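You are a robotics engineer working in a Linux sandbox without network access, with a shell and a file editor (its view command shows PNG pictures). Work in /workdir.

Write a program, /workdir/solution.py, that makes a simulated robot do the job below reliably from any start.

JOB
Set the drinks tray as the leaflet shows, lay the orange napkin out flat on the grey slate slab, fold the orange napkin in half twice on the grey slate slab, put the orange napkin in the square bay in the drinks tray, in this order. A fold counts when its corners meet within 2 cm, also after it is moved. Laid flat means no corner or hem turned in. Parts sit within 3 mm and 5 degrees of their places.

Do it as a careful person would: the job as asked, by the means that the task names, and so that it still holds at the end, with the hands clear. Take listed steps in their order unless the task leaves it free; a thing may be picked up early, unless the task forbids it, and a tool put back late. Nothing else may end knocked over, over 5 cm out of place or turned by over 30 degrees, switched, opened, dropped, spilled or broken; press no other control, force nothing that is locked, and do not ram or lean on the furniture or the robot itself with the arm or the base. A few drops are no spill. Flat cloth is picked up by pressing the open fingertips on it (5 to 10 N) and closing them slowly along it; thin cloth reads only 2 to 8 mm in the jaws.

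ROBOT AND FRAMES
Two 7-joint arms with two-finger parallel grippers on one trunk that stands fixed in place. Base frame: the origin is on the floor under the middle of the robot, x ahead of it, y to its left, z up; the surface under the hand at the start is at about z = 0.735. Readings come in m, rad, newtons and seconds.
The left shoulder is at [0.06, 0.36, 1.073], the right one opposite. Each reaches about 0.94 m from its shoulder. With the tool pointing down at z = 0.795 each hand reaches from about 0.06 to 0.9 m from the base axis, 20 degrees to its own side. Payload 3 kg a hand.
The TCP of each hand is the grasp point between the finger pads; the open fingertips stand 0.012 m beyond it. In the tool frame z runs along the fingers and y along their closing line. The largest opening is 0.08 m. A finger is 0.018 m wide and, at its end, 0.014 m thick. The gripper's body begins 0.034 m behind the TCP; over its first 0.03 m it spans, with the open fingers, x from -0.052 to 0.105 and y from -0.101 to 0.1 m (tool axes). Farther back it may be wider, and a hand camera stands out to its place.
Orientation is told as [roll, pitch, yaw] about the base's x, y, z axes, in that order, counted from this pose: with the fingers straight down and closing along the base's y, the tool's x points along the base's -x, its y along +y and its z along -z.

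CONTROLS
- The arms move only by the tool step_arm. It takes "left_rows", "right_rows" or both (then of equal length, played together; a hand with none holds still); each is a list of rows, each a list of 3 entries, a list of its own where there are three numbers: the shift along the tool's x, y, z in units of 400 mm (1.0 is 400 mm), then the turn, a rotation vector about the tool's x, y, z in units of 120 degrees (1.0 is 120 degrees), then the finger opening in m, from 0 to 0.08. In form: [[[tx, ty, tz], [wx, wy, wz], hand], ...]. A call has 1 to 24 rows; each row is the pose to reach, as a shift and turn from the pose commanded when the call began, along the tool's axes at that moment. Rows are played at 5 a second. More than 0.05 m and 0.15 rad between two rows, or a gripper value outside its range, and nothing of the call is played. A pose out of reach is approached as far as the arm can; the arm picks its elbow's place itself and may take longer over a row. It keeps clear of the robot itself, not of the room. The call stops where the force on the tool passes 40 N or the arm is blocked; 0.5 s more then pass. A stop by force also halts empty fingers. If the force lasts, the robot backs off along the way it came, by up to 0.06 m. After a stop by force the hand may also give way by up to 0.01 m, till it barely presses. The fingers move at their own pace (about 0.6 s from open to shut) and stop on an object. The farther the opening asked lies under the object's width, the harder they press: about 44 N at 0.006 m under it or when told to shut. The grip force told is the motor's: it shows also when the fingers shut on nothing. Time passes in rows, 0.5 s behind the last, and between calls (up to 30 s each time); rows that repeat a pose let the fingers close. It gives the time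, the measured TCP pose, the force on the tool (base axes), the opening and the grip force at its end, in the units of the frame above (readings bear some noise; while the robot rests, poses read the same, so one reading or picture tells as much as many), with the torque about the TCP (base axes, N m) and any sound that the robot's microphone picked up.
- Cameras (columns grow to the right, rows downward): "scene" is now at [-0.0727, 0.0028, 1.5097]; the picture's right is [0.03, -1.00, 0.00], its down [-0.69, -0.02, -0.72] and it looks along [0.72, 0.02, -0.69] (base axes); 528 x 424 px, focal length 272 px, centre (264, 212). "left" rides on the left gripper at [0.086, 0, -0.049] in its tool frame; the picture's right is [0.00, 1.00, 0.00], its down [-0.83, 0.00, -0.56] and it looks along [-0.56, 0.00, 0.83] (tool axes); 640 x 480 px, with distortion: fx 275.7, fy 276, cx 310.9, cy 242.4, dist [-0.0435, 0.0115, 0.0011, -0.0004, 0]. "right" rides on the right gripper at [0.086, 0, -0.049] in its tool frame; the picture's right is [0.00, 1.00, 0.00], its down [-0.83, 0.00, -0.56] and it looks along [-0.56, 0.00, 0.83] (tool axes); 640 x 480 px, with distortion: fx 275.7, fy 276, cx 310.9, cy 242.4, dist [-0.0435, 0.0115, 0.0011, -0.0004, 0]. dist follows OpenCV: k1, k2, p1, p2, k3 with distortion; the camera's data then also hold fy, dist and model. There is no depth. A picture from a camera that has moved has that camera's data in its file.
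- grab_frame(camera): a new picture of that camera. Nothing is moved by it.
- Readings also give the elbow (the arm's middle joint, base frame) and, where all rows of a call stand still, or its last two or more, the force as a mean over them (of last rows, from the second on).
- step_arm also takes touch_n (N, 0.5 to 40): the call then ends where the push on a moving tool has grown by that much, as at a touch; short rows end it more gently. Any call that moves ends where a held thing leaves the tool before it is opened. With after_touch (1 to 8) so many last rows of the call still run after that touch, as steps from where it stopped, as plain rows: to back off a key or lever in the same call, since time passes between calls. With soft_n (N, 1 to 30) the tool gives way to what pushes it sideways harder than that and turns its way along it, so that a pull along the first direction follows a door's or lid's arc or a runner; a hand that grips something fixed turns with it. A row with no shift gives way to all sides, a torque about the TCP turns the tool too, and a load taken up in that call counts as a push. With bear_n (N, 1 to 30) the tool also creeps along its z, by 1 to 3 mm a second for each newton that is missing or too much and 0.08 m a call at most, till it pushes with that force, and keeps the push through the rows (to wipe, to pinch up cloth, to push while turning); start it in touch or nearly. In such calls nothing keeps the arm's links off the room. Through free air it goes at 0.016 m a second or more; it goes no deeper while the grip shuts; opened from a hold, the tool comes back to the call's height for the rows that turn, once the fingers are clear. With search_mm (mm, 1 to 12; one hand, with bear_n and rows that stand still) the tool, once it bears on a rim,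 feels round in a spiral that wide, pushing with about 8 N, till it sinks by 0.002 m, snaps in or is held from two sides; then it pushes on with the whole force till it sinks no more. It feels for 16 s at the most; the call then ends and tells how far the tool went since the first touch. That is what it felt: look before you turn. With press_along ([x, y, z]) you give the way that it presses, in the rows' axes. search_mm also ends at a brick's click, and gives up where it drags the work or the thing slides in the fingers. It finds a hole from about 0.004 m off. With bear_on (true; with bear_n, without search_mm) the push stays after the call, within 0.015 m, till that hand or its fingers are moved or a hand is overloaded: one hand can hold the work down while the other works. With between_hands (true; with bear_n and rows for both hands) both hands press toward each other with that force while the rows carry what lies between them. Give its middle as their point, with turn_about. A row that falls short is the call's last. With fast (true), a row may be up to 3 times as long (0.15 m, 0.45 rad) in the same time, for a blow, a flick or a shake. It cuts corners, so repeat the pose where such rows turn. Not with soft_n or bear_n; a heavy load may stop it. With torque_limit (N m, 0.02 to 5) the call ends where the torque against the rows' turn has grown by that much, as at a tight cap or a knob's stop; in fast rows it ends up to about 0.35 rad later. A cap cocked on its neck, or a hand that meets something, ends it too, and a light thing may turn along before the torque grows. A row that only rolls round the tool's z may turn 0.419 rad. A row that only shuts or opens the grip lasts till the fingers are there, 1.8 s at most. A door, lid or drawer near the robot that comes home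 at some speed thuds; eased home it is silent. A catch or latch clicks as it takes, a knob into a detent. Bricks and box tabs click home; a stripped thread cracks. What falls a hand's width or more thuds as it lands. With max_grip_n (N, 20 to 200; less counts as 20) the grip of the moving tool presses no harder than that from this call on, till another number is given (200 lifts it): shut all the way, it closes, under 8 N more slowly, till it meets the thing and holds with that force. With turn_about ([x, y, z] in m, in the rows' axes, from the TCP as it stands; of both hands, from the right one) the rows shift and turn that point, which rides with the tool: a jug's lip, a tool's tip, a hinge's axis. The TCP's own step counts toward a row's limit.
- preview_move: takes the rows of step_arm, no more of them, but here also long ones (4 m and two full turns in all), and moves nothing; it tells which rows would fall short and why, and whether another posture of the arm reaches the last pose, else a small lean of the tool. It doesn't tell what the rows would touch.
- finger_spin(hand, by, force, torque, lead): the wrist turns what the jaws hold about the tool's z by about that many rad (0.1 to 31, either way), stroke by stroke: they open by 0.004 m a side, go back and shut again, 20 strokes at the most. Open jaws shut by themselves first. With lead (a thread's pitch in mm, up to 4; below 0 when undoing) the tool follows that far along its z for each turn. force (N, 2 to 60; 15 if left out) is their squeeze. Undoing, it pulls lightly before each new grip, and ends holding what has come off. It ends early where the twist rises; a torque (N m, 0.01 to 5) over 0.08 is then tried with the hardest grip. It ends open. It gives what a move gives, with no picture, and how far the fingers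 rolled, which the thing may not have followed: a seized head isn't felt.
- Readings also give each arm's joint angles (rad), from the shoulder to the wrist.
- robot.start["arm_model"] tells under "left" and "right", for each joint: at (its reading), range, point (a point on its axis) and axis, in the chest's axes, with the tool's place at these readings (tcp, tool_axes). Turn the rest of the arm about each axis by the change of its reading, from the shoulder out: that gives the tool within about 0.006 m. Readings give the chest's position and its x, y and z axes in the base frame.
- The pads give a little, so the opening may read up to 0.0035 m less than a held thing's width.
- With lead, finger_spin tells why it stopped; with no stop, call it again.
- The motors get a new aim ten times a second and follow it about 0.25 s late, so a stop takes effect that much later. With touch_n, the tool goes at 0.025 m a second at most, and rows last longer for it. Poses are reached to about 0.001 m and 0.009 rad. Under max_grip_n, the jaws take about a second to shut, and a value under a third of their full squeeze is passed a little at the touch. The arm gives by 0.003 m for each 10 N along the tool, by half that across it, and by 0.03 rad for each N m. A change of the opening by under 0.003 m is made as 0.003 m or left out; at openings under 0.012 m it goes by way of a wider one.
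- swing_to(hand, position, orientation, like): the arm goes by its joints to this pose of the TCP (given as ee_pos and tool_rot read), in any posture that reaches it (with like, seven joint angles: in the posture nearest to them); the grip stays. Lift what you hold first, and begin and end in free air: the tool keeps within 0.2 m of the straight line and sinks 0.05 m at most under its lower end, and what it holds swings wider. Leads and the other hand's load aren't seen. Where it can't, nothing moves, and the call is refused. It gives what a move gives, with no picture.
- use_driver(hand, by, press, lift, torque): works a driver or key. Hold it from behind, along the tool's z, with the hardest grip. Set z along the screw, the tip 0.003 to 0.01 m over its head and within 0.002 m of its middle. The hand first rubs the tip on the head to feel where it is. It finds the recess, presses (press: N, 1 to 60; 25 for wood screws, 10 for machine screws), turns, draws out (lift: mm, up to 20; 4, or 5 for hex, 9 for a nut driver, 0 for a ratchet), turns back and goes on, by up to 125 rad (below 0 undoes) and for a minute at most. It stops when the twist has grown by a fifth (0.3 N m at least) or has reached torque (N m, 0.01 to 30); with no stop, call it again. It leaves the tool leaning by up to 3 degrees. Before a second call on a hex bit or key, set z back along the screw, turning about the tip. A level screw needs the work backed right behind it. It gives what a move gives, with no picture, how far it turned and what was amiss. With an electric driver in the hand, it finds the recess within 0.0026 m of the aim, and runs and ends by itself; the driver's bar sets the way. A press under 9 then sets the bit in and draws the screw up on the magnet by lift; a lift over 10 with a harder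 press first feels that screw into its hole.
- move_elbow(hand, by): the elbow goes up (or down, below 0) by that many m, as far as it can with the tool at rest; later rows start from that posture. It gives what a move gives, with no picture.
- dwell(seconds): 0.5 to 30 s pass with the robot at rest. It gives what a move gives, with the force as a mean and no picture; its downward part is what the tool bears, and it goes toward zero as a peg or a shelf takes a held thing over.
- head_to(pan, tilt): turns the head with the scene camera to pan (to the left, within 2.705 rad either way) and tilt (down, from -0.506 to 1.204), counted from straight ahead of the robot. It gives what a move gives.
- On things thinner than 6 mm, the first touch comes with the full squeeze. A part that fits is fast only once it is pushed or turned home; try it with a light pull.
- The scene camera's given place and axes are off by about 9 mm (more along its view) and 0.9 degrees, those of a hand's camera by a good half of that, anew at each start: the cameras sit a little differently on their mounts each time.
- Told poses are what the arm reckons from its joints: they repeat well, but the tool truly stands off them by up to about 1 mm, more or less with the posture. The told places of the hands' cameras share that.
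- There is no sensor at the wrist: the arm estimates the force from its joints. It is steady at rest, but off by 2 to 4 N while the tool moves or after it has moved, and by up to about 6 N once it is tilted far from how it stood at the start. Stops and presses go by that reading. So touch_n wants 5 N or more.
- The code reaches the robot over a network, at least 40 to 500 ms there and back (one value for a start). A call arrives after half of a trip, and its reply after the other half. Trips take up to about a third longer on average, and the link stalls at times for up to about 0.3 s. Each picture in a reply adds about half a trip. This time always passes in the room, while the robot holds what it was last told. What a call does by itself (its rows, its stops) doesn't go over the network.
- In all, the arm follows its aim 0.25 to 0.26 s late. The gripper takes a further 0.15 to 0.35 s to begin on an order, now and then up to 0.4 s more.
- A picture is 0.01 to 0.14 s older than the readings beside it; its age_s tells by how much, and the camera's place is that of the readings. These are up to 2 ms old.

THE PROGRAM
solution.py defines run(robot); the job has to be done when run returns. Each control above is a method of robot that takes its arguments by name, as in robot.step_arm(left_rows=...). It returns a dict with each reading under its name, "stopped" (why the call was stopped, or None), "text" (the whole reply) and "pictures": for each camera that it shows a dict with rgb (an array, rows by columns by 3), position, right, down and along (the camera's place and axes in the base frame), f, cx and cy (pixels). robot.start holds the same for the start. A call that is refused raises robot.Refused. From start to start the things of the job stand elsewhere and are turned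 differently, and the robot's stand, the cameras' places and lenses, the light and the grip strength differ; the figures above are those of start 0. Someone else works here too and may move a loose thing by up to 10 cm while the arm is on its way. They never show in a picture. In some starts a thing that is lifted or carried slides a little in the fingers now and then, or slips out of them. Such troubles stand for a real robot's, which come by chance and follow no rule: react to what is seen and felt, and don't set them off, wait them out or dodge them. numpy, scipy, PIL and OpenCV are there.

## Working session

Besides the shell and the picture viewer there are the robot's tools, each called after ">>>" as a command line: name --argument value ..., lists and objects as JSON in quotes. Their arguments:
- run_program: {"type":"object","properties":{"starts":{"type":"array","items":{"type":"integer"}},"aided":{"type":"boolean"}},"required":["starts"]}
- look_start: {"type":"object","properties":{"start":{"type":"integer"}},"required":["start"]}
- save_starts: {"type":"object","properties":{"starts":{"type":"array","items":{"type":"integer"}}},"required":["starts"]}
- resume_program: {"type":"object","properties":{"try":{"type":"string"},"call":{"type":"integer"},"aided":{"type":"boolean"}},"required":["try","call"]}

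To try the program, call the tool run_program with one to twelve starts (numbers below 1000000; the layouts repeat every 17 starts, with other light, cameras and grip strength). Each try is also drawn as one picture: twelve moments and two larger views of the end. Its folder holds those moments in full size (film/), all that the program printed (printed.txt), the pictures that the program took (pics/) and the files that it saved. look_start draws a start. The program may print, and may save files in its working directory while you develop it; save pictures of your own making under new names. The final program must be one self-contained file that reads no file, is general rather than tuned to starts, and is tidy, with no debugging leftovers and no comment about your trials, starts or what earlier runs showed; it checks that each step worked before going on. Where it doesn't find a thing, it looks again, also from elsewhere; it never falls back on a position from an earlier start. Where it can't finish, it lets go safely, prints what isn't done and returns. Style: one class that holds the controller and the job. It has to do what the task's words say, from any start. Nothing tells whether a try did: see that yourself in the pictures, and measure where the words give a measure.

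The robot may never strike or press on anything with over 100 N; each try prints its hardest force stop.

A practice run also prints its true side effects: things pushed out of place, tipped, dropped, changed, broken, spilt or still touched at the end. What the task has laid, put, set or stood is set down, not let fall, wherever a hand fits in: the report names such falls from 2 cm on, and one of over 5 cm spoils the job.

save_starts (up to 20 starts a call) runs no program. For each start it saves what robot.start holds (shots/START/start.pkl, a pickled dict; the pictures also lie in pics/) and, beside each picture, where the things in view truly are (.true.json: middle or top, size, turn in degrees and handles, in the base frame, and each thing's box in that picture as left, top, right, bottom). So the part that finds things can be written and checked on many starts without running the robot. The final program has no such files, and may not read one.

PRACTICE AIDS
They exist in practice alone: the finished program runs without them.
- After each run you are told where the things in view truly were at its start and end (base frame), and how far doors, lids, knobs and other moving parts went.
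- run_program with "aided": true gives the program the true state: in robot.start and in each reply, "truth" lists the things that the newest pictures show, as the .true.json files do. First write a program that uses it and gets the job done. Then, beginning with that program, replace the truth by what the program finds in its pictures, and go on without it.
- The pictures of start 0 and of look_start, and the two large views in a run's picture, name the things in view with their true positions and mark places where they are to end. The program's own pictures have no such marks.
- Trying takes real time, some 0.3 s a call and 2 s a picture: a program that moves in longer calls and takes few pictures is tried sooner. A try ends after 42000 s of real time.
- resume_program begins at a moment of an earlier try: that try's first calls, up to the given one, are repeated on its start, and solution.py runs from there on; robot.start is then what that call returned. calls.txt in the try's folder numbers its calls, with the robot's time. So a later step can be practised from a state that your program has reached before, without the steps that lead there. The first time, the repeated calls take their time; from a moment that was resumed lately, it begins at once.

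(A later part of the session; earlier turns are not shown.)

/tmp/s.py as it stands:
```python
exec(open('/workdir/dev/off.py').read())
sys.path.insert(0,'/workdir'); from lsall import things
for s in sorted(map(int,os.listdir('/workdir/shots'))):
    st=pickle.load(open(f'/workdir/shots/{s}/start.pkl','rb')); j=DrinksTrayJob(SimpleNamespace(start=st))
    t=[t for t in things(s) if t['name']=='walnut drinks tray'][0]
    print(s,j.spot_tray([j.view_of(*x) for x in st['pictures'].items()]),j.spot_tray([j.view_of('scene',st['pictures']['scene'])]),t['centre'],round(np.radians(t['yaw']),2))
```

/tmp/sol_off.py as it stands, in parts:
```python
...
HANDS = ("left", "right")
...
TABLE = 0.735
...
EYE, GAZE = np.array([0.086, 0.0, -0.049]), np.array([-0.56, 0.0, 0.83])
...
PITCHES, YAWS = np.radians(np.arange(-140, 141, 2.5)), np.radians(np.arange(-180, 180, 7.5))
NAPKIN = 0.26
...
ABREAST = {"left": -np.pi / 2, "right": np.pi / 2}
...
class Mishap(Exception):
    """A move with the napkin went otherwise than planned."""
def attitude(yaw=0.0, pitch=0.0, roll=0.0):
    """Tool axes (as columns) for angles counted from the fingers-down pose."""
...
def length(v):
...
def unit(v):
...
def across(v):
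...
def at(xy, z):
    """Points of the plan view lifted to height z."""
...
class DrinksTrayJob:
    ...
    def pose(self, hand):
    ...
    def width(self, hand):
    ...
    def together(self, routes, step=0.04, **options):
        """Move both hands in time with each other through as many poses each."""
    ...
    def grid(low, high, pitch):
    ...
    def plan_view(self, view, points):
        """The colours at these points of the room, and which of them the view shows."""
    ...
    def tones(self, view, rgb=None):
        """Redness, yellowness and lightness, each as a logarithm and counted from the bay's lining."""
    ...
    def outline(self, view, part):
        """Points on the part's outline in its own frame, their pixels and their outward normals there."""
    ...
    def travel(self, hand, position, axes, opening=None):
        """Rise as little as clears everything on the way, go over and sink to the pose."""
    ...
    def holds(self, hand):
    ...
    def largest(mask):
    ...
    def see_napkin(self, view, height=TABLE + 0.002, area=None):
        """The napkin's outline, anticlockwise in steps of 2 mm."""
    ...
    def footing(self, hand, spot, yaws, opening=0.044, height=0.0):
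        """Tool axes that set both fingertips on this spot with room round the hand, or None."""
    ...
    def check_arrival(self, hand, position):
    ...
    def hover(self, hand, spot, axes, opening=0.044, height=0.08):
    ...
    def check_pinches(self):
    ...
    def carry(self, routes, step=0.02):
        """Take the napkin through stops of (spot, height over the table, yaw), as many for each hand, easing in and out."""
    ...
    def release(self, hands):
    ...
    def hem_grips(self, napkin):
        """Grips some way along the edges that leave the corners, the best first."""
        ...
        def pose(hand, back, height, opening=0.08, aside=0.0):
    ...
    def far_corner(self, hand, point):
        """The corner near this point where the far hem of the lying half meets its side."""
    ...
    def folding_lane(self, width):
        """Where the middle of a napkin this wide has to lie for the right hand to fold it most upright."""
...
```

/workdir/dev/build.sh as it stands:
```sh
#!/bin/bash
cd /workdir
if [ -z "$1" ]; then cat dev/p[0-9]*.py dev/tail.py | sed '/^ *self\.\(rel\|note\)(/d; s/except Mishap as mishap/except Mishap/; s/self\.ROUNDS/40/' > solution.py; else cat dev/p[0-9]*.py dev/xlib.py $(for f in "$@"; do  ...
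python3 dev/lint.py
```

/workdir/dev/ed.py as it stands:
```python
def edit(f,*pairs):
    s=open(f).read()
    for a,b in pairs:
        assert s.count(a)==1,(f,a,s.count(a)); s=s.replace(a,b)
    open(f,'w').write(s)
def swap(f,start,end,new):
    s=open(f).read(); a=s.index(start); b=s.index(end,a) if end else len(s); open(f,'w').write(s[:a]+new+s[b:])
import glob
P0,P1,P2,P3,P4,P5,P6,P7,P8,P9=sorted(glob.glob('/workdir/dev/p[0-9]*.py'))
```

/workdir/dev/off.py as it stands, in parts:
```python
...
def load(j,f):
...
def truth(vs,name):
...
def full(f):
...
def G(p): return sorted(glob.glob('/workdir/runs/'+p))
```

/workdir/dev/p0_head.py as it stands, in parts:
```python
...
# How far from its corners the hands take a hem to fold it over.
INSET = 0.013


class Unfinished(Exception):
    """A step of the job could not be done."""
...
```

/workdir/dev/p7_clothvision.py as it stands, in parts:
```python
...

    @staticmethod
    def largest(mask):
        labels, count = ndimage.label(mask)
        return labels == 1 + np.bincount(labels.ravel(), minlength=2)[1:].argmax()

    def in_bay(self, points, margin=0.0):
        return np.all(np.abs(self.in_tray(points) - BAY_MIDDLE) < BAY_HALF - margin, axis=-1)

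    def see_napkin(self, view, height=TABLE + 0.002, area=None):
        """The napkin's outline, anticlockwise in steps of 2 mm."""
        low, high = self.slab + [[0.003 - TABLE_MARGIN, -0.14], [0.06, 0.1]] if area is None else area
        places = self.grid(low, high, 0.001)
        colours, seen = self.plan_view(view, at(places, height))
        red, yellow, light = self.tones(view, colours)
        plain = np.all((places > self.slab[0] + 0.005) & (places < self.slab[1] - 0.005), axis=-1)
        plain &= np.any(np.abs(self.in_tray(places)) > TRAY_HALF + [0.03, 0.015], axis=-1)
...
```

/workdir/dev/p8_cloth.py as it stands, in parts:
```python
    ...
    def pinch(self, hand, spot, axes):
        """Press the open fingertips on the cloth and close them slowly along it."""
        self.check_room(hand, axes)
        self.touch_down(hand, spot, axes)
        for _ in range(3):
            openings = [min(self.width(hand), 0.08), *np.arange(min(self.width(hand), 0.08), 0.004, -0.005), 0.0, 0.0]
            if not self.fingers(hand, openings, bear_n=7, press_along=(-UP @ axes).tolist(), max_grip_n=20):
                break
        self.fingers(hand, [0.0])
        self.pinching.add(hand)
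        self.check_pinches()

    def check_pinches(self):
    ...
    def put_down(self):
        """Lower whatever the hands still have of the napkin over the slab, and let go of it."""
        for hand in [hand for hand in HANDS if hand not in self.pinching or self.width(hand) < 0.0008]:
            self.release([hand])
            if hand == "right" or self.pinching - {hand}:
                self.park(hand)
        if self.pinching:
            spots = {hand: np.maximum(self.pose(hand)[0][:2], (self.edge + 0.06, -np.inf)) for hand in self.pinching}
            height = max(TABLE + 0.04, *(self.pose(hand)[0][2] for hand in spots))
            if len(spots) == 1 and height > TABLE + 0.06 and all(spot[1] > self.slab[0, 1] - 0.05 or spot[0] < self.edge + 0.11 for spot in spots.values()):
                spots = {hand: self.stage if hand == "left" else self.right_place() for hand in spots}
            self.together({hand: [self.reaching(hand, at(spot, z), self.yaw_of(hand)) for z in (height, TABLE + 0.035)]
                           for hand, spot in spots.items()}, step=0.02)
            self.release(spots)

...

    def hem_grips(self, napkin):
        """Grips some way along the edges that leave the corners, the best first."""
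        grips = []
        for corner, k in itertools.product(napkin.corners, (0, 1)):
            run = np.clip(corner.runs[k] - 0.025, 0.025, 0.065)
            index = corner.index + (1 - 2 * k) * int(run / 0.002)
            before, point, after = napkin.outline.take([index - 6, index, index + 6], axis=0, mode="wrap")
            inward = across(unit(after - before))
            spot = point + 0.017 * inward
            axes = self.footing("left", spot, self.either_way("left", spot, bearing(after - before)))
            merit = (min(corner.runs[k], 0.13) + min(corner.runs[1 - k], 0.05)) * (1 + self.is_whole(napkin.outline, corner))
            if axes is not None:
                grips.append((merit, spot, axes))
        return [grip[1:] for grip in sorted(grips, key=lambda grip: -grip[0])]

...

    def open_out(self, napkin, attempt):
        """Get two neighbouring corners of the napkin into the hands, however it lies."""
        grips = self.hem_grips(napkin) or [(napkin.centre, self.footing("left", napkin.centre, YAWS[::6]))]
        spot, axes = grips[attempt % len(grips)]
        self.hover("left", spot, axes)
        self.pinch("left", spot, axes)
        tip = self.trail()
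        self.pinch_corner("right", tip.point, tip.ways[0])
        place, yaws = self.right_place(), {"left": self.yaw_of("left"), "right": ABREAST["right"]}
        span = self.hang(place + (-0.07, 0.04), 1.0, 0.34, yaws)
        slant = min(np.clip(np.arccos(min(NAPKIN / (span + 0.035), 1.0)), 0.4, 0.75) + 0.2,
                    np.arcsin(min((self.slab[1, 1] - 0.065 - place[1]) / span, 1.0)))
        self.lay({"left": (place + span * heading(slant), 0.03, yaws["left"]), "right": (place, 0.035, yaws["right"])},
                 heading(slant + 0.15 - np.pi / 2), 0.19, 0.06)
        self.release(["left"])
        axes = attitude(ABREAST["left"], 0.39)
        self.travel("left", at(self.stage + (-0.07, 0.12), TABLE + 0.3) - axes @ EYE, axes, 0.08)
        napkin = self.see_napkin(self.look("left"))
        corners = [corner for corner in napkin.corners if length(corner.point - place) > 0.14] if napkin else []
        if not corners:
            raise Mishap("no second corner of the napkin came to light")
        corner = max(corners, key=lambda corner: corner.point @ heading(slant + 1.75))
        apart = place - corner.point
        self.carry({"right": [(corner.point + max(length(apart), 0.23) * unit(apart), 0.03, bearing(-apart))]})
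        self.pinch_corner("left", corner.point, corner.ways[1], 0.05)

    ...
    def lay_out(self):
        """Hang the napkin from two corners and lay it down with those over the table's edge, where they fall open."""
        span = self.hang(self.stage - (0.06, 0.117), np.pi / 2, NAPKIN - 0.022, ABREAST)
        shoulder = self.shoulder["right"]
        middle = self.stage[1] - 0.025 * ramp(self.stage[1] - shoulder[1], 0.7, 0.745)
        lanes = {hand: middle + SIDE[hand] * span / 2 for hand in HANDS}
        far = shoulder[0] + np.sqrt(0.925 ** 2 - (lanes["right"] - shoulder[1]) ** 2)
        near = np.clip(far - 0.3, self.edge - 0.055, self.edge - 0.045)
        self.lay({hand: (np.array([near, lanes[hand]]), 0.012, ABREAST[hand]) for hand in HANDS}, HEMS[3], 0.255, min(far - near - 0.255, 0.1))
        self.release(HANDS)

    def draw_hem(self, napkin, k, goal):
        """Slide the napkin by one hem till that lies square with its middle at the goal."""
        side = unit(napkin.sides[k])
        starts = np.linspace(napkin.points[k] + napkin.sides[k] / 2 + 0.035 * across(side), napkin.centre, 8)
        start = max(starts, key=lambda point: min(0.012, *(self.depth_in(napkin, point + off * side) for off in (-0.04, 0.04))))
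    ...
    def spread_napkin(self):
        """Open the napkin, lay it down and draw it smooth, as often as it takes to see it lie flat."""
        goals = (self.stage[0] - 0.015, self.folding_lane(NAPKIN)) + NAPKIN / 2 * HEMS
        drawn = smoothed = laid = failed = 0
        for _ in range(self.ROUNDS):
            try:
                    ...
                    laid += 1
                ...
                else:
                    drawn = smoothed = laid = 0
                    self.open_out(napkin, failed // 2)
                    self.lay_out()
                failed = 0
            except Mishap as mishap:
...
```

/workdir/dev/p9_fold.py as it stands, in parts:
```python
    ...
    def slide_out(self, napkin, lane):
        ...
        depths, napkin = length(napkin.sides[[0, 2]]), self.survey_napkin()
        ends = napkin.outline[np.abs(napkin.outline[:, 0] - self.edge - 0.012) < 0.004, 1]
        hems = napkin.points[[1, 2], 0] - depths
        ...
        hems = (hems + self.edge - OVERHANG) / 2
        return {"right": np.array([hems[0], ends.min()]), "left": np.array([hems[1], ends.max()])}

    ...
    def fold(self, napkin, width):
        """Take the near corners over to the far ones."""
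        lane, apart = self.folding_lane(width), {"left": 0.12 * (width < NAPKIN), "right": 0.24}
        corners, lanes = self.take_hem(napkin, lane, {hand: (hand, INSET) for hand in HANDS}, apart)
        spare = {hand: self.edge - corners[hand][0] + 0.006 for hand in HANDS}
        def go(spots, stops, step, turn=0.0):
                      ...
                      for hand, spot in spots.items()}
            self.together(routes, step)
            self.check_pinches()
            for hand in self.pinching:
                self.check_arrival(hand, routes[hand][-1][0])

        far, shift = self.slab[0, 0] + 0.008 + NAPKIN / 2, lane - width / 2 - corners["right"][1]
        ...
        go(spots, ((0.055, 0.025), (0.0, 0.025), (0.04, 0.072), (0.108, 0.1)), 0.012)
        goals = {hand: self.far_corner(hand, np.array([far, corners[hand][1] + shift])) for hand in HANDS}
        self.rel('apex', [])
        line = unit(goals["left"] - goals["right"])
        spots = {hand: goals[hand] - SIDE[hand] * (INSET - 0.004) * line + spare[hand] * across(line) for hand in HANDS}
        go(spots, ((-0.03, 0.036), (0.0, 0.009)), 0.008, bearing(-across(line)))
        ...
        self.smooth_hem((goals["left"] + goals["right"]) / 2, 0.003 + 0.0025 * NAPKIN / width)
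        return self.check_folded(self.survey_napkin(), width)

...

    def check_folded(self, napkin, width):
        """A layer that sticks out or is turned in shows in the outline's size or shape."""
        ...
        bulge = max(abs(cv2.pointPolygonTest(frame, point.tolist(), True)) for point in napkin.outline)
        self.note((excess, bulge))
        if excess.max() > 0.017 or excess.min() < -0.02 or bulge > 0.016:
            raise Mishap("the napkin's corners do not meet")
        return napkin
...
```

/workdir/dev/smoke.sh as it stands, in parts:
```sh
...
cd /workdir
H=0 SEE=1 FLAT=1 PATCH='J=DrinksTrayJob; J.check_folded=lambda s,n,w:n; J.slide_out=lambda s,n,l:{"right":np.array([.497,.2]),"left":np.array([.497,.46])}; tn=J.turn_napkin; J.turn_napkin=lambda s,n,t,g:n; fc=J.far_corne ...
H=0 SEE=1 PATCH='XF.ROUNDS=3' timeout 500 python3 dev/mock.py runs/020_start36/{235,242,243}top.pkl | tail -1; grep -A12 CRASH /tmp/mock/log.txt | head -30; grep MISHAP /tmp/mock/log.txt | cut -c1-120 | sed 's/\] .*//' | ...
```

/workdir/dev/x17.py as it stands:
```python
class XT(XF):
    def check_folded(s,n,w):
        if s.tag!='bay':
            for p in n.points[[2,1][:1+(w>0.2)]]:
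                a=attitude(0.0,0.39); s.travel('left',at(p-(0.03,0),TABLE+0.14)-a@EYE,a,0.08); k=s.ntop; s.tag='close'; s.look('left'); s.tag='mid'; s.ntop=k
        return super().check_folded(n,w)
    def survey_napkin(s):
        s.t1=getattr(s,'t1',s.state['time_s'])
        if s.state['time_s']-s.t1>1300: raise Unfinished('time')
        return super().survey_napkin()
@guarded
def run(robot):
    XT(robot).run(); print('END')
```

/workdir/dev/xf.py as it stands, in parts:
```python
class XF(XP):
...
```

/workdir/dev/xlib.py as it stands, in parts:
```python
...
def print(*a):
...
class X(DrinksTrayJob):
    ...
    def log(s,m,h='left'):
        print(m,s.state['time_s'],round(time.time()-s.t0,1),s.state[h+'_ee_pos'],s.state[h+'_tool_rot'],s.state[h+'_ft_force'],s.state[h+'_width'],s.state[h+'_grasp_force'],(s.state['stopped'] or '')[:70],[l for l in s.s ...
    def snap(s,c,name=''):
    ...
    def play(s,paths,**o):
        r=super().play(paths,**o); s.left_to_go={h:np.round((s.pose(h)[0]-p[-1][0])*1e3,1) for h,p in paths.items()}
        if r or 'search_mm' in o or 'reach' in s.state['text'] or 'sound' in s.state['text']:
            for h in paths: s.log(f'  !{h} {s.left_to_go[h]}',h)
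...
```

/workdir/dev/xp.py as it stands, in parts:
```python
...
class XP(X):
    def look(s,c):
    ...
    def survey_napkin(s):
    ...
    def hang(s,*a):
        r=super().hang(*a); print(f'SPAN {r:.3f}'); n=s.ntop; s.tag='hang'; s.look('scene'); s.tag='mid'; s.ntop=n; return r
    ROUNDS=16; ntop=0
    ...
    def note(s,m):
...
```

View /workdir/v/a.png

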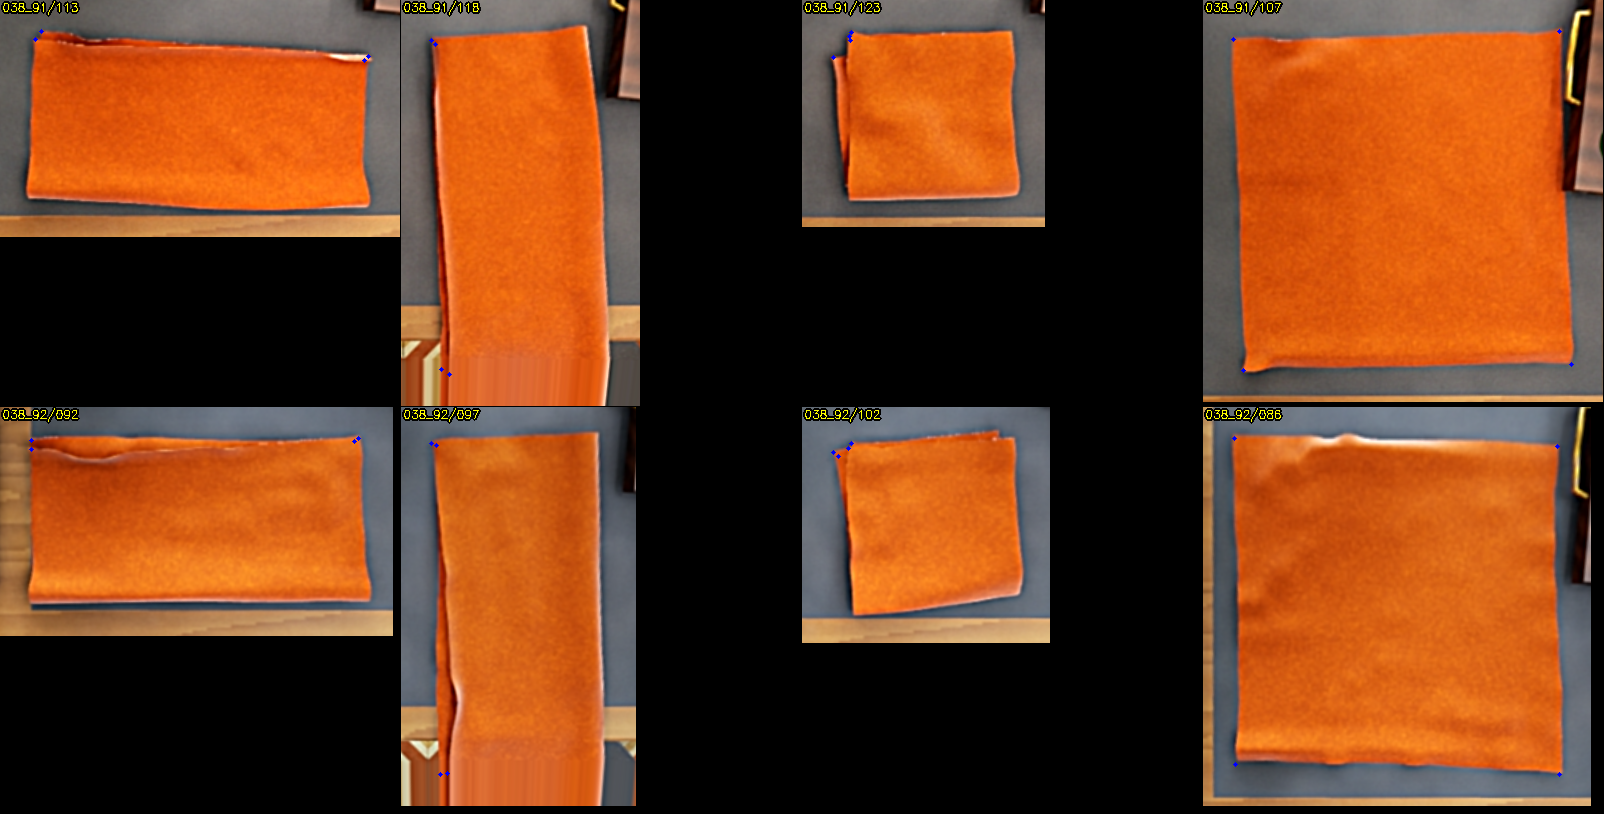

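```bash
cd /workdir; cat > dev/t_sc.py <<'EOF'
# fold 1: corner before the scoop (overhang, z) and in the jaws after it
import glob,re,json,sys,numpy as np
for f in sorted(sum((glob.glob(f'/workdir/runs/{r}*/log.txt') for r in sys.argv[1:]),[])):
    T=[];P={};o=''
    for l in open(f):
        if l.startswith('SHOT') and ' top ' in l[:16] and 'open' in l: T.append((float(l.split()[5]),np.array(json.loads(l[l.index('[['):l.index(']]')+2]))))
        if l.startswith('REL shut') and T[-1][0]>.8:
            h=l.split()[2]; C=T[-1][1]; k=sorted(np.argsort(C[:,0])[:2],key=lambda i:C[i,1])[h=='left']
            o+=f' | {h[0]} flat z {T[-2][1][k,2]:2d} over {510-C[k,0]:2d} z {C[k,2]:3d} -> {l[l.index("["):].strip()[1:-1]:14s}'
            if h=='right': print(f.split('/')[-2][-2:],o); o=''
EOF
python3 dev/t_sc.py 038; python3 dev/t_sc.py 037 | head -30
```

```text
83  | l flat z  7 over 21 z  -5 -> [8, 0, 25]     | r flat z 23 over  3 z  25 -> [-3, 0, 13]   
85  | l flat z 13 over 17 z   1 -> [0, 0, 18]     | r flat z  8 over 16 z   6 -> [8, 0, 19]    
86  | l flat z  5 over 19 z  -4 -> [8, 0, 25]     | r flat z  1 over 14 z  -9 -> [-3, 0, 20]   
86  | l flat z  1 over 12 z -16 -> [9, 0, 22]     | r flat z  1 over  3 z -18 -> [0, 0, 6]     
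87  | l flat z  1 over 17 z  -3 -> [6, 0, 21]     | r flat z  1 over  8 z -15 -> [-7, 0, 19]   
89  | l flat z  1 over  9 z -14 -> [7, 0, 23]     | r flat z 11 over 14 z   6 -> [-8, 1, 9]    
90  | l flat z  5 over 17 z  -5 -> [8, 0, 22]     | r flat z  1 over 18 z  -7 -> [-3, 1, 21]   
91  | l flat z  6 over 18 z  -6 -> [8, 0, 24]     | r flat z  1 over  8 z -13 -> [10, -1, 5]   
92  | l flat z  1 over 11 z -16 -> [8, 0, 27]     | r flat z  7 over 18 z   3 -> [2, 0, 23]    
65  | l flat z  1 over  8 z -12 -> [10, 0, 6]     | r flat z  7 over 14 z   7 -> [8, 0, 17]    
65  | l flat z  1 over  5 z -13 -> [10, 0, 4]     | r flat z  2 over 16 z   1 -> [4, -1, 22]   
65  | l flat z  1 over  5 z -12 -> [8, 0, 19]     | r flat z  4 over 17 z   3 -> [2, 0, 23]    
65  | l flat z  1 over  5 z -13 -> [15, 0, 16]    | r flat z  5 over 17 z   3 -> [1, 0, 22]    
66  | l flat z  2 over 10 z -13 -> [9, 0, 22]     | r flat z  1 over 17 z  -2 -> [3, 0, 22]    
66  | l flat z  1 over 10 z -13 -> [10, -1, 20]   | r flat z  5 over 16 z  -1 -> [1, 0, 19]    
66  | l flat z  1 over 10 z -14 -> [8, 0, 22]     | r flat z  9 over  8 z  -1 -> [-3, 0, 2]    
66  | l flat z  1 over 10 z -11 -> [10, 0, 19]    | r flat z  4 over 17 z   0 -> [-1, 0, 21]   
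67  | l flat z  7 over 13 z   2 -> [7, 0, 19]     | r flat z 16 over 10 z  15 -> [-3, 0, 15]   
67  | l flat z  8 over 15 z   2 -> [6, 1, 17]     | r flat z 15 over 13 z  12 -> [3, 0, 14]    
67  | l flat z  5 over 16 z  -4 -> [6, 0, 23]     | r flat z  9 over  7 z   8 -> [2, 1, 12]    
68  | l flat z 23 over 15 z  12 -> [2, 0, 22]     | r flat z 11 over 15 z  -1 -> [-11, 0, 8]   
68  | l flat z  6 over 21 z  -2 -> [1, 0, 26]     | r flat z  7 over -3 z   7 -> [1, 0, 1]     
68  | l flat z  6 over 13 z -20 -> [7, 0, 25]     | r flat z 17 over  7 z  11 -> [-16, 1, -2]  
68  | l flat z  7 over 10 z -10 -> [7, 1, 21]     | r flat z 16 over 18 z  -4 -> [-31, 5, 5]   
70  | l flat z 13 over 19 z   4 -> [10, 0, 24]    | r flat z  1 over  8 z -14 -> [-1, 0, 23]   
70  | l flat z 13 over 17 z   4 -> [9, 0, 14]     | r flat z  1 over  8 z -13 -> [-1, 0, 21]   
70  | l flat z 14 over 17 z  -2 -> [8, -1, 19]    | r flat z  1 over  7 z -16 -> [1, 0, 17]    
70  | l flat z  3 over 13 z  -8 -> [13, -1, 16]   | r flat z  1 over  9 z -11 -> [1, 0, 20]    
74  | l flat z  3 over 14 z   3 -> [8, 0, 16]     | r flat z  1 over 11 z  -6 -> [12, -7, 24]  
74  | l flat z  6 over 16 z   4 -> [13, 0, 13]    | r flat z  1 over 10 z  -6 -> [11, 0, 22]   
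74  | l flat z  5 over 19 z   0 -> [13, 0, 14]    | r flat z  1 over  8 z -16 -> [-5, 1, 8]    
80  | l flat z  7 over 16 z   0 -> [10, 0, 22]    | r flat z  5 over 15 z   1 -> [1, 0, 22]    
80  | l flat z 12 over 20 z  -1 -> [9, 0, 22]     | r flat z  9 over 21 z   0 -> [-2, 0, 26]   
80  | l flat z 10 over 14 z  -2 -> [8, 0, 17]     | r flat z  6 over 16 z  -1 -> [1, 0, 18]    
80  | l flat z  8 over 14 z -10 -> [7, -1, 21]    | r flat z  6 over 20 z   1 -> [-5, 0, 22]   
81  | l flat z  8 over 12 z   5 -> [10, 0, 17]    | r flat z  2 over 10 z -17 -> [-15, 0, 27]  
81  | l flat z  7 over 16 z   1 -> [6, -1, 20]    | r flat z  1 over  9 z -13 -> [1, 0, 22]    
81  | l flat z  9 over 18 z  -2 -> [6, 0, 23]     | r flat z  1 over  9 z -16 -> [-1, 0, 24]   
81  | l flat z  6 over 16 z  -1 -> [6, 0, 23]     | r flat z  1 over 13 z -11 -> [1, 1, 22]    
```

```bash
cd /workdir && cat > dev/t_stag.py <<'EOF'
exec(open('/workdir/dev/off.py').read())
def stagger(n,k,w=.35):
    near=n.outline[length(n.outline-n.points[k])<.05]
    ways=unit([n.sides[k-1]-n.sides[k-3],n.sides[k-2]-n.sides[k]])
    tips=near[np.argmax(near@(ways+w*ways[::-1]).T,axis=0)]
    return length(tips[0]-tips[1])
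R={1:[],2:[]}
for r in G(sys.argv[1]+'_start*'):
    if not os.path.exists(r+'/state.pk'): continue
    down=False
    for l in open(r+'/log.txt'):
        down|=l.startswith('REL down')
        if not(down and l.startswith('SHOT') and ' top ' in l[:16]): continue
        down=False; f=glob.glob(r+'/%03d*.pkl'%int(l.split()[1]))[0]
        j,v=full(f); j.__dict__.update({k:x for k,x in pickle.load(open(r+'/state.pk','rb')).items() if k in('slab','stage')})
        n=j.see_napkin(v); T=truth([v],'napkin')[0]; C=np.array(T['own_corners'])
        for k in ([2] if T['lies_open']<.4 else [1,2]):
            c=C[length(C[:,:2]-n.points[k])<.07]
            if len(c)>1: R[1+(T['lies_open']<.4)].append((round(1e3*length(c[:,None]-c[None]).max()),round(1e3*stagger(n,k)),round(1e3*stagger(n,k,.5)),r[-2:]+'/'+l.split()[1]))
for k in R: print(k,' '.join('%d:%d,%d(%s)'%x if max(x[:2])>15 else '%d:%d'%x[:2] for x in sorted(R[k])))
EOF
python3 dev/t_stag.py '03[4578]'
```

```text
1 1:4 2:4 2:4 3:4 3:4 3:4 4:4 4:4 4:6 4:6 5:4 5:8 5:9 5:14 6:4 7:6 8:8 8:12 9:4 9:4 9:4 9:12 9:14 10:6 10:11 11:2 11:2 11:2 11:6 11:6 11:8 12:4 13:2 14:13 15:2 15:15 16:2,2(67/171) 16:4,2(51/141) 18:2,2(t3/7) 18:15,15(51/193) 19:6,2(65/134) 20:4,0(86/122) 22:4,4(51/193) 28:4,2(68/151)
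2 8:6 11:2 11:16,14(87/104) 12:14 13:10 14:10 15:4 15:8 15:16,12(83/127) 16:4,2(t3/15) 17:4,2(92/102) 17:20,12(80/129) 20:2,2(89/117) 24:19,19(81/132) 25:17,15(67/179) 26:29,27(91/123) 27:20,19(86/132) 30:15,11(51/149) 32:12,12(51/201)
```

```bash
cd /workdir && mkdir -p dev/bak038 && cp dev/p[0-9]*.py dev/bak038/ && sed -n 30,62p dev/p6_tray.py && sed 's/w=.35/w=.18/; s/k,.5)/k,.25)/' dev/t_stag.py > /tmp/s.py && python3 /tmp/s.py '03[4578]'; cat dev/p5_plan.py | sed -n 1,142p
```

```text
            self.mount[hand] = mount
        elif calibrate:
            self.balance_colours(views)
        return found

    def find_tray(self, hand):
        """The pictures of a tour that shows the tray; the head looks for it anew if a tour does not."""
        for _ in range(3):
            views = self.tour(hand)
            if self.locate_tray(views):
                return views[-len(TOURS[hand]):]
            self.park(hand)
            self.tray = self.spot_tray([self.look("scene")])
            self.follow_tray()
        raise Unfinished("the tray is not found")

    def survey(self):
        """Find the tray, the leaflet, the parts that sit in their places and the loose ones."""
        self.parts = [part for part in self.parts if part.seat is not None]
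        views = self.find_tray("left") + self.find_tray("right")
        self.find_leaflet(views)
        self.find_heap(views)
        seated = [goal for goal in self.goals() if self.sits_well(views, goal)]
        self.parts = [goal for goal in self.goals() if any(top.seat == goal.seat and top.foot[2] >= goal.foot[2] for top in seated)]
        for kind in COUNTS:
            if self.missing(kind):
                self.parts += self.detect(views, kind, self.missing(kind))
        for kind in BLOBS:
            for point in self.blobs(views, kind, self.missing(kind) + 2) if self.missing(kind) else ():
                part = self.fit_tumbled(self.inspect(point), kind, point)
                least = 0.33 if np.any(length((self.heap - point)[:, :2]) < 0.02) else 0.15
                new = all(length(self.middle(part) - self.middle(other)) > 0.02 for other in self.of_kind(kind))
                if new and part.quality > 0.5 and part.quality * part.vote > least:
1 1:16,16(81/124) 2:6 2:9 3:7 3:14 3:18,4(80/121) 4:7 4:7 4:10 4:13 5:10 5:10 5:21,15(87/95) 5:27,9(68/151) 6:6 7:6 8:10 8:13 9:7 9:7 9:12 9:15 9:30,7(83/117) 10:6 10:13 11:4 11:5 11:8 11:11 11:18,18(89/107) 11:42,27(87/95) 12:4 13:4 14:13 15:15 15:17,17(67/171) 16:13,13(51/141) 16:21,5(67/171) 18:4,4(t3/7) 18:18,15(51/193) 19:11,6(65/134) 20:50,4(86/122) 22:4,4(51/193) 28:29,29(68/151)
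2 8:7 11:5 11:21,16(87/104) 12:16,16(70/132) 13:13 14:19,11(90/125) 15:7 15:11 15:16,16(83/127) 16:4,4(t3/15) 17:19,19(92/102) 17:23,22(80/129) 20:31,17(89/117) 24:20,19(81/132) 25:22,21(67/179) 26:29,29(91/123) 27:62,20(86/132) 30:15,15(51/149) 32:14,14(51/201)
    # ------------------------------------------------------ reach and clearance

    def wrist(self, hand, positions, axes):
        """Where the wrist is for these poses of the tool, with the arm as little stretched as can be."""
        along = axes[..., 2]
        flange = positions - WRIST_BACK * along
        home = at(self.shoulder[hand] - flange, 0.0)
        return flange + WRIST_ASIDE * unit(home - np.sum(home * along, axis=-1)[..., None] * along)

    def spare_reach(self, hand, positions, axes):
        return ARM_LENGTH - length(self.wrist(hand, positions, axes) - self.shoulder[hand])

    def within_reach(self, hand, position, axes):
        short = max(0.0, 0.002 - self.spare_reach(hand, position, axes))
        return position + short * unit(at(self.shoulder[hand] - position, 0.0)), axes

    def easy_yaw(self, hand, position):
        """The yaw at which the last joint is in the middle of its range."""
        return bearing(position - self.shoulder[hand]) - SIDE[hand] * np.pi / 4

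    def surface_points(self, part):
        profile = PROFILES[part.kind]
        levels = np.union1d(profile[:, 1], np.arange(0, profile[-1, 1], 0.012))
        circle = heading(np.linspace(0, 2 * np.pi, 16, endpoint=False))
        return self.to_room(part, np.concatenate([at(np.interp(z, profile[:, 1], profile[:, 0]) * circle, z) for z in levels]))

    def obstacles(self, leave_out=None):
        deck = self.grid(-TRAY_HALF, TRAY_HALF + 0.002, 0.017)
        deck = at(self.on_tray(deck[np.any(np.abs(deck - BAY_MIDDLE) > BAY_HALF - 0.002, axis=-1)]), TRAY_TOP)
        corners = np.array([(1, 1), (-1, 1), (-1, -1), (1, -1), (1, 1)])
        walls = [at(self.on_tray(middle + half * np.linspace(corners[:-1], corners[1:], count).reshape(-1, 2)), TRAY_TOP)
                 for middle, half, count in ((0.0, TRAY_HALF, 40), (BAY_MIDDLE, BAY_HALF, 20))]
        return np.concatenate([deck, *walls, self.leaflet, self.heap] + [self.surface_points(p) for p in self.parts if p is not leave_out])

    def clearance(self, hand, positions, axes, opening, points):
        """For each of the tool's poses, the gap between the hand and the table or the nearest point."""
        points = points[length(points - positions.mean(axis=0)) < 0.33]
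        points = np.vstack([points, [[9.0, 9.0, 9.0]]]).astype(np.float32)
        x, y, z = np.moveaxis((points - positions[:, None].astype(np.float32)) @ axes.astype(np.float32), -1, 0)

        def outside(*gaps):
            depth = np.minimum(np.max(gaps, axis=0).min(axis=1), 0)
            return np.sqrt(sum(np.maximum(gap, 0) ** 2 for gap in gaps).min(axis=1)) + depth

        def beyond(value, low, high):
            return np.abs(value - float(low + high) / 2) - float(high - low) / 2

        gaps = [outside(*(beyond(v, a, b) for v, a, b in zip((x, y, z), low, high))) for low, high in HAND_BOXES]
        gaps += [outside(np.hypot(x, y) - radius, beyond(z, low, high)) for radius, low, high in HAND_DRUMS]
        thickness = 0.015 + 0.012 * ramp(-z, 0.008, 0.022)
        gaps.append(1.6 * outside(np.abs(x) - 0.01, np.abs(np.abs(y) - (opening + thickness) / 2) - thickness / 2, beyond(z, -0.035, 0.012)))
        wrist = self.wrist(hand, positions, axes)
        for back in (0.0, 0.08, 0.16):
            joint = wrist + back * unit(self.shoulder[hand] - wrist)
            gaps += [length(points - joint[:, None]).min(axis=1) - 0.075, joint[:, 2] - 0.06 - TABLE]
        gaps.append(positions[:, 2] + (axes[:, 2] @ HAND_CORNERS.T).min(axis=1) - TABLE)
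        return np.min(gaps, axis=0)

    def lean_and_twist(self, hand, position, axes):
        """The tool's lean as a rotation vector, and its yaw counted within the range of the last joint."""
        lean = swing(-UP, axes[..., 2])
        yaw = bearing(-(rotation(-lean) @ axes)[..., 0])
        easy = self.easy_yaw(hand, position)
        return lean, easy + wrap(yaw - easy)

    def sweep(self, hand, start, end, count):
        """Poses from start to end that take the wrist the way round that it can go."""
        (lean0, yaw0), (lean1, yaw1) = self.lean_and_twist(hand, *start), self.lean_and_twist(hand, *end)
        return [self.within_reach(hand, start[0] + (end[0] - start[0]) * s,
                                  rotation(lean0 + (lean1 - lean0) * s) @ attitude(yaw0 + (yaw1 - yaw0) * s))
                for s in np.linspace(0, 1, count)]

    def travel(self, hand, position, axes, opening=None):
        """Rise as little as clears everything on the way, go over and sink to the pose."""
        position, (here, facing) = np.asarray(position, float), self.pose(hand)
        points = self.obstacles()
        lowest = max(here[2], position[2])
        for height in np.arange(lowest, max(lowest, 1.06) + 0.001, 0.015):
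            route = self.sweep(hand, (at(here, height), facing), (at(position, height), axes), 16)
            if all(self.passes(hand, pose, points) for pose in route):
                break
        rise = self.line(self.pose(hand), route[0], self.rows_needed(self.pose(hand), route[0], 0.03), self.opening[hand])
        opening = self.opening[hand] if opening is None else opening
        rows = sum(max(length(b[0] - a[0]) / 0.04, length(turn_between(a[1], b[1])) / 0.13) for a, b in zip(route, route[1:]))
        over = [(*pose, opening) for pose in self.sweep(hand, route[0], route[-1], int(rows) + 2)]
        sink = self.line(route[-1], (position, axes), self.rows_needed(route[-1], (position, axes), 0.025), opening)
        return self.play({hand: rise + over + over[-1:] + sink})

    def passes(self, hand, pose, points):
        if self.held[hand]:
            load = self.surface_points(self.carried(hand, pose))
            centre = load.mean(axis=0)
            under = length((points - centre)[:, :2]) < length((load - centre)[:, :2]).max() + 0.015
            if points[under, 2].max(initial=TABLE) + 0.012 > load[:, 2].min():
                return False
        return self.clearance(hand, pose[0][None], pose[1][None], 0.07, points)[0] > 0.018

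    def swing_arm(self, hand, position, axes, posture=None):
        """Go by the joints to this pose, in the posture nearest to a given one; False if the arm cannot."""
        options = {"like": list(posture)} if posture else {}
        angles = Rotation.from_matrix(axes @ FINGERS_DOWN).as_euler("xyz")
        try:
            self.state.update(self.robot.swing_to(hand=hand, position=position.tolist(), orientation=angles.tolist(), **options))
        except self.robot.Refused:
            return False
        return True

    def park(self, hand):
        """Bring a hand out of the way, and its arm back to an easy posture."""
        rest = np.array([0.38, SIDE[hand] * 0.56, 1.03])
        axes = attitude(self.easy_yaw(hand, rest))
        if length(self.pose(hand)[0] - rest) > 0.02:
            self.travel(hand, rest, axes)
        x, _, z = self.pose(hand)[0]
        if z > TABLE + (0.08 if x < 0.52 else 0.2) and np.abs(np.subtract(self.state[hand + "_joint angles"], REST_POSTURE)).max() > 0.5:
            if not self.swing_arm(hand, rest, axes, REST_POSTURE) and self.swing_arm(hand, rest, axes):
                self.swing_arm(hand, rest, axes, REST_POSTURE)

    def make_room_for(self, hand):
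        self.park(OTHER[hand])
        joints = self.state[hand + "_joint angles"]
        if (abs(joints[2]) > 1.0 or abs(joints[4]) > 2.0) and not self.held[hand] and hand not in self.pinching:
            self.park(hand)

    def inspect(self, point, count=3, distance=0.25):
        """Pictures of a point from sides as different as one hand can get to."""
        hand = "left" if point[1] > 0.03 else "right"
        pitches, yaws = (angles.ravel() for angles in np.meshgrid([0.9, 0.6, 0.3, 0.1, -0.1], YAWS[::2]))
        axes = Rotation.from_euler("yz", np.c_[pitches, yaws]).as_matrix() @ FINGERS_DOWN
        positions, gazes = point - axes @ (EYE + distance * GAZE), axes @ GAZE
        twist = np.abs(self.lean_and_twist(hand, positions, axes)[1] - self.easy_yaw(hand, positions))
        room = self.clearance(hand, positions, axes, 0.08, self.obstacles())
        merit = np.minimum(20 * self.spare_reach(hand, positions, axes), 0) - 10 * (twist > 2.7) - 10 * (room < 0.02) - 0.02 * twist
        self.make_room_for(hand)
        views, apart = [], 2.0 - gazes[:, 2]
        for _ in range(count):
            best = np.argmax(merit + apart)
            apart = np.minimum(apart, length(gazes - gazes[best]))
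            self.travel(hand, positions[best], axes[best], 0.08)
            views.append(self.look(hand))
        return views
```

```bash
cd /workdir && python3 - <<'EOF'
exec(open('dev/ed.py').read())
edit(P7,('''    @staticmethod
    def depth_in(''','''    @staticmethod
    def stagger(napkin, k):
        """How far apart the outermost tips of the layers lie at a corner of the folded napkin."""
        near = napkin.outline[length(napkin.outline - napkin.points[k]) < 0.05]
        ways = unit([napkin.sides[k - 1] - napkin.sides[k - 3], napkin.sides[k - 2] - napkin.sides[k]])
        return length(np.subtract(*near[np.argmax(near @ (ways + 0.35 * ways[::-1]).T, axis=0)]))

    def hanging_share(self):
        """How much of the napkin's face the head sees hanging between the hands."""
        view, (x, right, top), left = self.look("scene"), self.pose("right")[0], self.pose("left")[0][1]
        places = np.insert(self.grid((right - 0.05, top - 0.3), (left + 0.05, top), 0.004), 0, x, axis=-1)
        return self.largest(self.tones(view, self.plan_view(view, places)[0])[0] > 0.56).sum() * (0.004 / NAPKIN) ** 2

    @staticmethod
    def depth_in('''))
edit(P8,('''    def hem_grips(self, napkin):
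        """Grips some way along the edges that leave the corners, the best first."""''','''    def hem_grips(self, napkin, inset):
        """Grips some way along the edges that leave the corners, the best first."""'''),
('''            inward = across(unit(after - before))
            spot = point + 0.017 * inward
''','''            spot = point + inset * across(unit(after - before))
'''),
('''    def open_out(self, napkin, attempt):
        """Get two neighbouring corners of the napkin into the hands, however it lies."""
        grips = self.hem_grips(napkin) or [(napkin.centre, self.footing("left", napkin.centre, YAWS[::6]))]
        spot, axes = grips[attempt % len(grips)]
        self.hover("left", spot, axes)
''','''    def open_out(self, napkin, choice, top_only):
        """Get two neighbouring corners of the napkin into the hands, however it lies; a narrow pinch takes only the top layer."""
        inset, opening = (0.024, 0.03) if top_only else (0.017, 0.044)
        grips = self.hem_grips(napkin, inset)[:5] or [(napkin.centre, self.footing("left", napkin.centre, YAWS[::6]))]
        spot, axes = grips[choice % len(grips)]
        self.hover("left", spot, axes, opening)
'''),
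('''        span = self.hang(self.stage - (0.06, 0.117), np.pi / 2, NAPKIN - 0.022, ABREAST)
''','''        span = self.hang(self.stage - (0.06, 0.117), np.pi / 2, NAPKIN - 0.022, ABREAST)
        if not any(self.hanging_share() > 0.56 for _ in range(4)):
            raise Mishap("the napkin does not hang open")
'''),
('''min(far - near - 0.255, 0.1))
        self.release(HANDS)
''','''min(far - near - 0.255, 0.1))
        napkin = self.leave_to_right_hand()
        if not napkin or napkin.share < 0.42:
            self.carry({"right": [(self.pose("right")[0][:2], 0.38, ABREAST["right"])]})
            raise Mishap("too little of the napkin lies on the table to let go of it")
        self.release(["right"])
'''),
('''        self.release(["left"])
        axes = attitude(ABREAST["left"], 0.39)
        self.travel("left", at(self.stage + (-0.07, 0.12), TABLE + 0.3) - axes @ EYE, axes, 0.08)
        napkin = self.see_napkin(self.look("left"))
''','''        napkin = self.leave_to_right_hand()
'''),
('''    def open_out(self''','''    def leave_to_right_hand(self):
        """Let go with the left hand and look with it at the napkin, which the right one still holds."""
        self.release(["left"])
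        axes = attitude(ABREAST["left"], 0.39)
        self.travel("left", at(self.stage + (-0.07, 0.12), TABLE + 0.3) - axes @ EYE, axes, 0.08)
        return self.see_napkin(self.look("left"))

    def open_out(self'''),
("drawn = smoothed = laid = failed = 0","drawn = smoothed = laid = opened = failed = 0"),
('''                    drawn = smoothed = laid = 0
                    self.open_out(napkin, failed // 2)
''','''                    drawn = smoothed = laid = 0
                    opened += 1
                    self.open_out(napkin, (opened - 1) * (napkin.share > 0.7) + failed // 2, failed % 2)
'''))
edit(P9,("np.abs(napkin.outline[:, 0] - self.edge - 0.012) < 0.004, 1]","napkin.outline[:, 0] < self.edge + 0.045, 1]"),
('''{"right": np.array([hems[0], ends.min()]), "left": np.array([hems[1], ends.max()])}''','''{"right": np.array([hems[0], ends.min() + 0.002]), "left": np.array([hems[1], ends.max() - 0.003])}'''),
('''        lane, apart = self.folding_lane(width), {"left": 0.12 * (width < NAPKIN), "right": 0.24}
''','''        lane, doubled = self.folding_lane(width), width < NAPKIN
        apart = {"left": 0.12 * doubled, "right": 0.24}
'''),
('''            self.together(routes, step)
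            self.check_pinches()
            for hand in self.pinching:
                self.check_arrival(hand, routes[hand][-1][0])
''','''            self.together(routes, step)
'''),
('''        goals = {hand: self.far_corner(''','''        self.check_pinches()
        goals = {hand: self.far_corner('''),
('''spare[hand] * across(line) for hand in HANDS}''','''spare[hand] * across(line) + doubled * FOLD_CREEP for hand in HANDS}'''),
('''        self.note((excess, bulge))
        if excess.max() > 0.017 or excess.min() < -0.02 or bulge > 0.016:
''','''        self.note((excess, round(bulge, 4), [round(self.stagger(napkin, k), 4) for k in corners]))
        if excess.max() > 0.017 or excess.min() < -0.02 or bulge > 0.016 or any(self.stagger(napkin, k) > 0.0195 for k in corners):
'''),
("def check_folded(self, napkin, width):","def check_folded(self, napkin, width, corners=()):"),
("return self.check_folded(self.survey_napkin(), width)","return self.check_folded(self.survey_napkin(), width, (2,) if doubled else (1, 2))"))
edit(P0,('''INSET = 0.013
''','''INSET = 0.013
# A doubled hem settles forward and inward as it is let go, so it is put down this far off.
FOLD_CREEP = np.array([-0.006, 0.007])
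'''))
edit('dev/x17.py',("def check_folded(s,n,w):","def check_folded(s,n,w,*k):"),("super().check_folded(n,w)","super().check_folded(n,w,*ks)"),("(s,n,w,*k):","(s,n,w,*ks):"),("if s.tag!='bay':","if s.tag!='bay' and w<.2:"),(">1300",">1500"))
edit('dev/xlib.py',("if 'reach' in l or 'sound' in l","if 'reach' in l or 'other arm' in l or 'sound' in l"),("or 'reach' in s.state['text']","or 'reach' in s.state['text'] or 'other arm' in s.state['text']"))
s=open('dev/xf.py').read(); open('dev/xf.py','w').write(s+'''def hanging_share(s):
    n=s.ntop; s.tag='hang'; r=XP.hanging_share(s); s.tag='mid'; s.ntop=n; print(f'H{r:.2f}'); return r
XF.hanging_share=hanging_share
def leave(s):
    n=XP.leave_to_right_hand(s); print(f'L{n.share:.2f}' if n else 'L-'); return n
XF.leave_to_right_hand=leave
''')
edit('dev/xp.py',("; n=s.ntop; s.tag='hang'; s.look('scene'); s.tag='mid'; s.ntop=n; return r","; return r"))
edit('dev/smoke.sh',("lambda s,n,w:n;","lambda s,n,w,*k:n;"))
EOF
dev/build.sh xp.py xf.py x17.py && dev/smoke.sh
```

```text
short left [0.8611 0.3921 0.797 ]
ok 51 calls 224 s
ok 285 calls 763 s
      5 MISHAP the hands do not get hold of the napkin's hem ['f', 'fold', 'take_hem'
      1 MISHAP the napkin does not hang open ['f', 'lay_out'
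     15 MISHAP the napkin's hem does not lie along the table's edge ['slide_out'cut: write error: Broken pipe
cut: write error: Broken pipe
```

```bash
cd /workdir && python3 - <<'EOF'
exec(open('dev/ed.py').read())
edit(P8,('''        for hand in [hand for hand in HANDS if hand not in self.pinching or self.width(hand) < 0.0008]:
            self.release([hand])
            if hand == "right" or self.pinching - {hand}:
''','''        self.pinching = {hand for hand in self.pinching if self.width(hand) >= 0.0008}
        if "left" in self.pinching and self.pose("left")[0][2] > TABLE + 0.16:
            self.pinching.discard("right")
        for hand in [hand for hand in HANDS if hand not in self.pinching]:
            self.release([hand])
            if hand == "right" or self.pinching:
'''))
EOF
dev/build.sh xp.py xf.py x17.py && dev/smoke.sh 2>/dev/null | head -12
```

```text
short left [0.8611 0.3921 0.797 ]
ok 51 calls 224 s
ok 286 calls 760 s
      5 MISHAP the hands do not get hold of the napkin's hem ['f', 'fold', 'take_hem'
      1 MISHAP the napkin does not hang open ['f', 'lay_out'
     15 MISHAP the napkin's hem does not lie along the table's edge ['slide_out'
```

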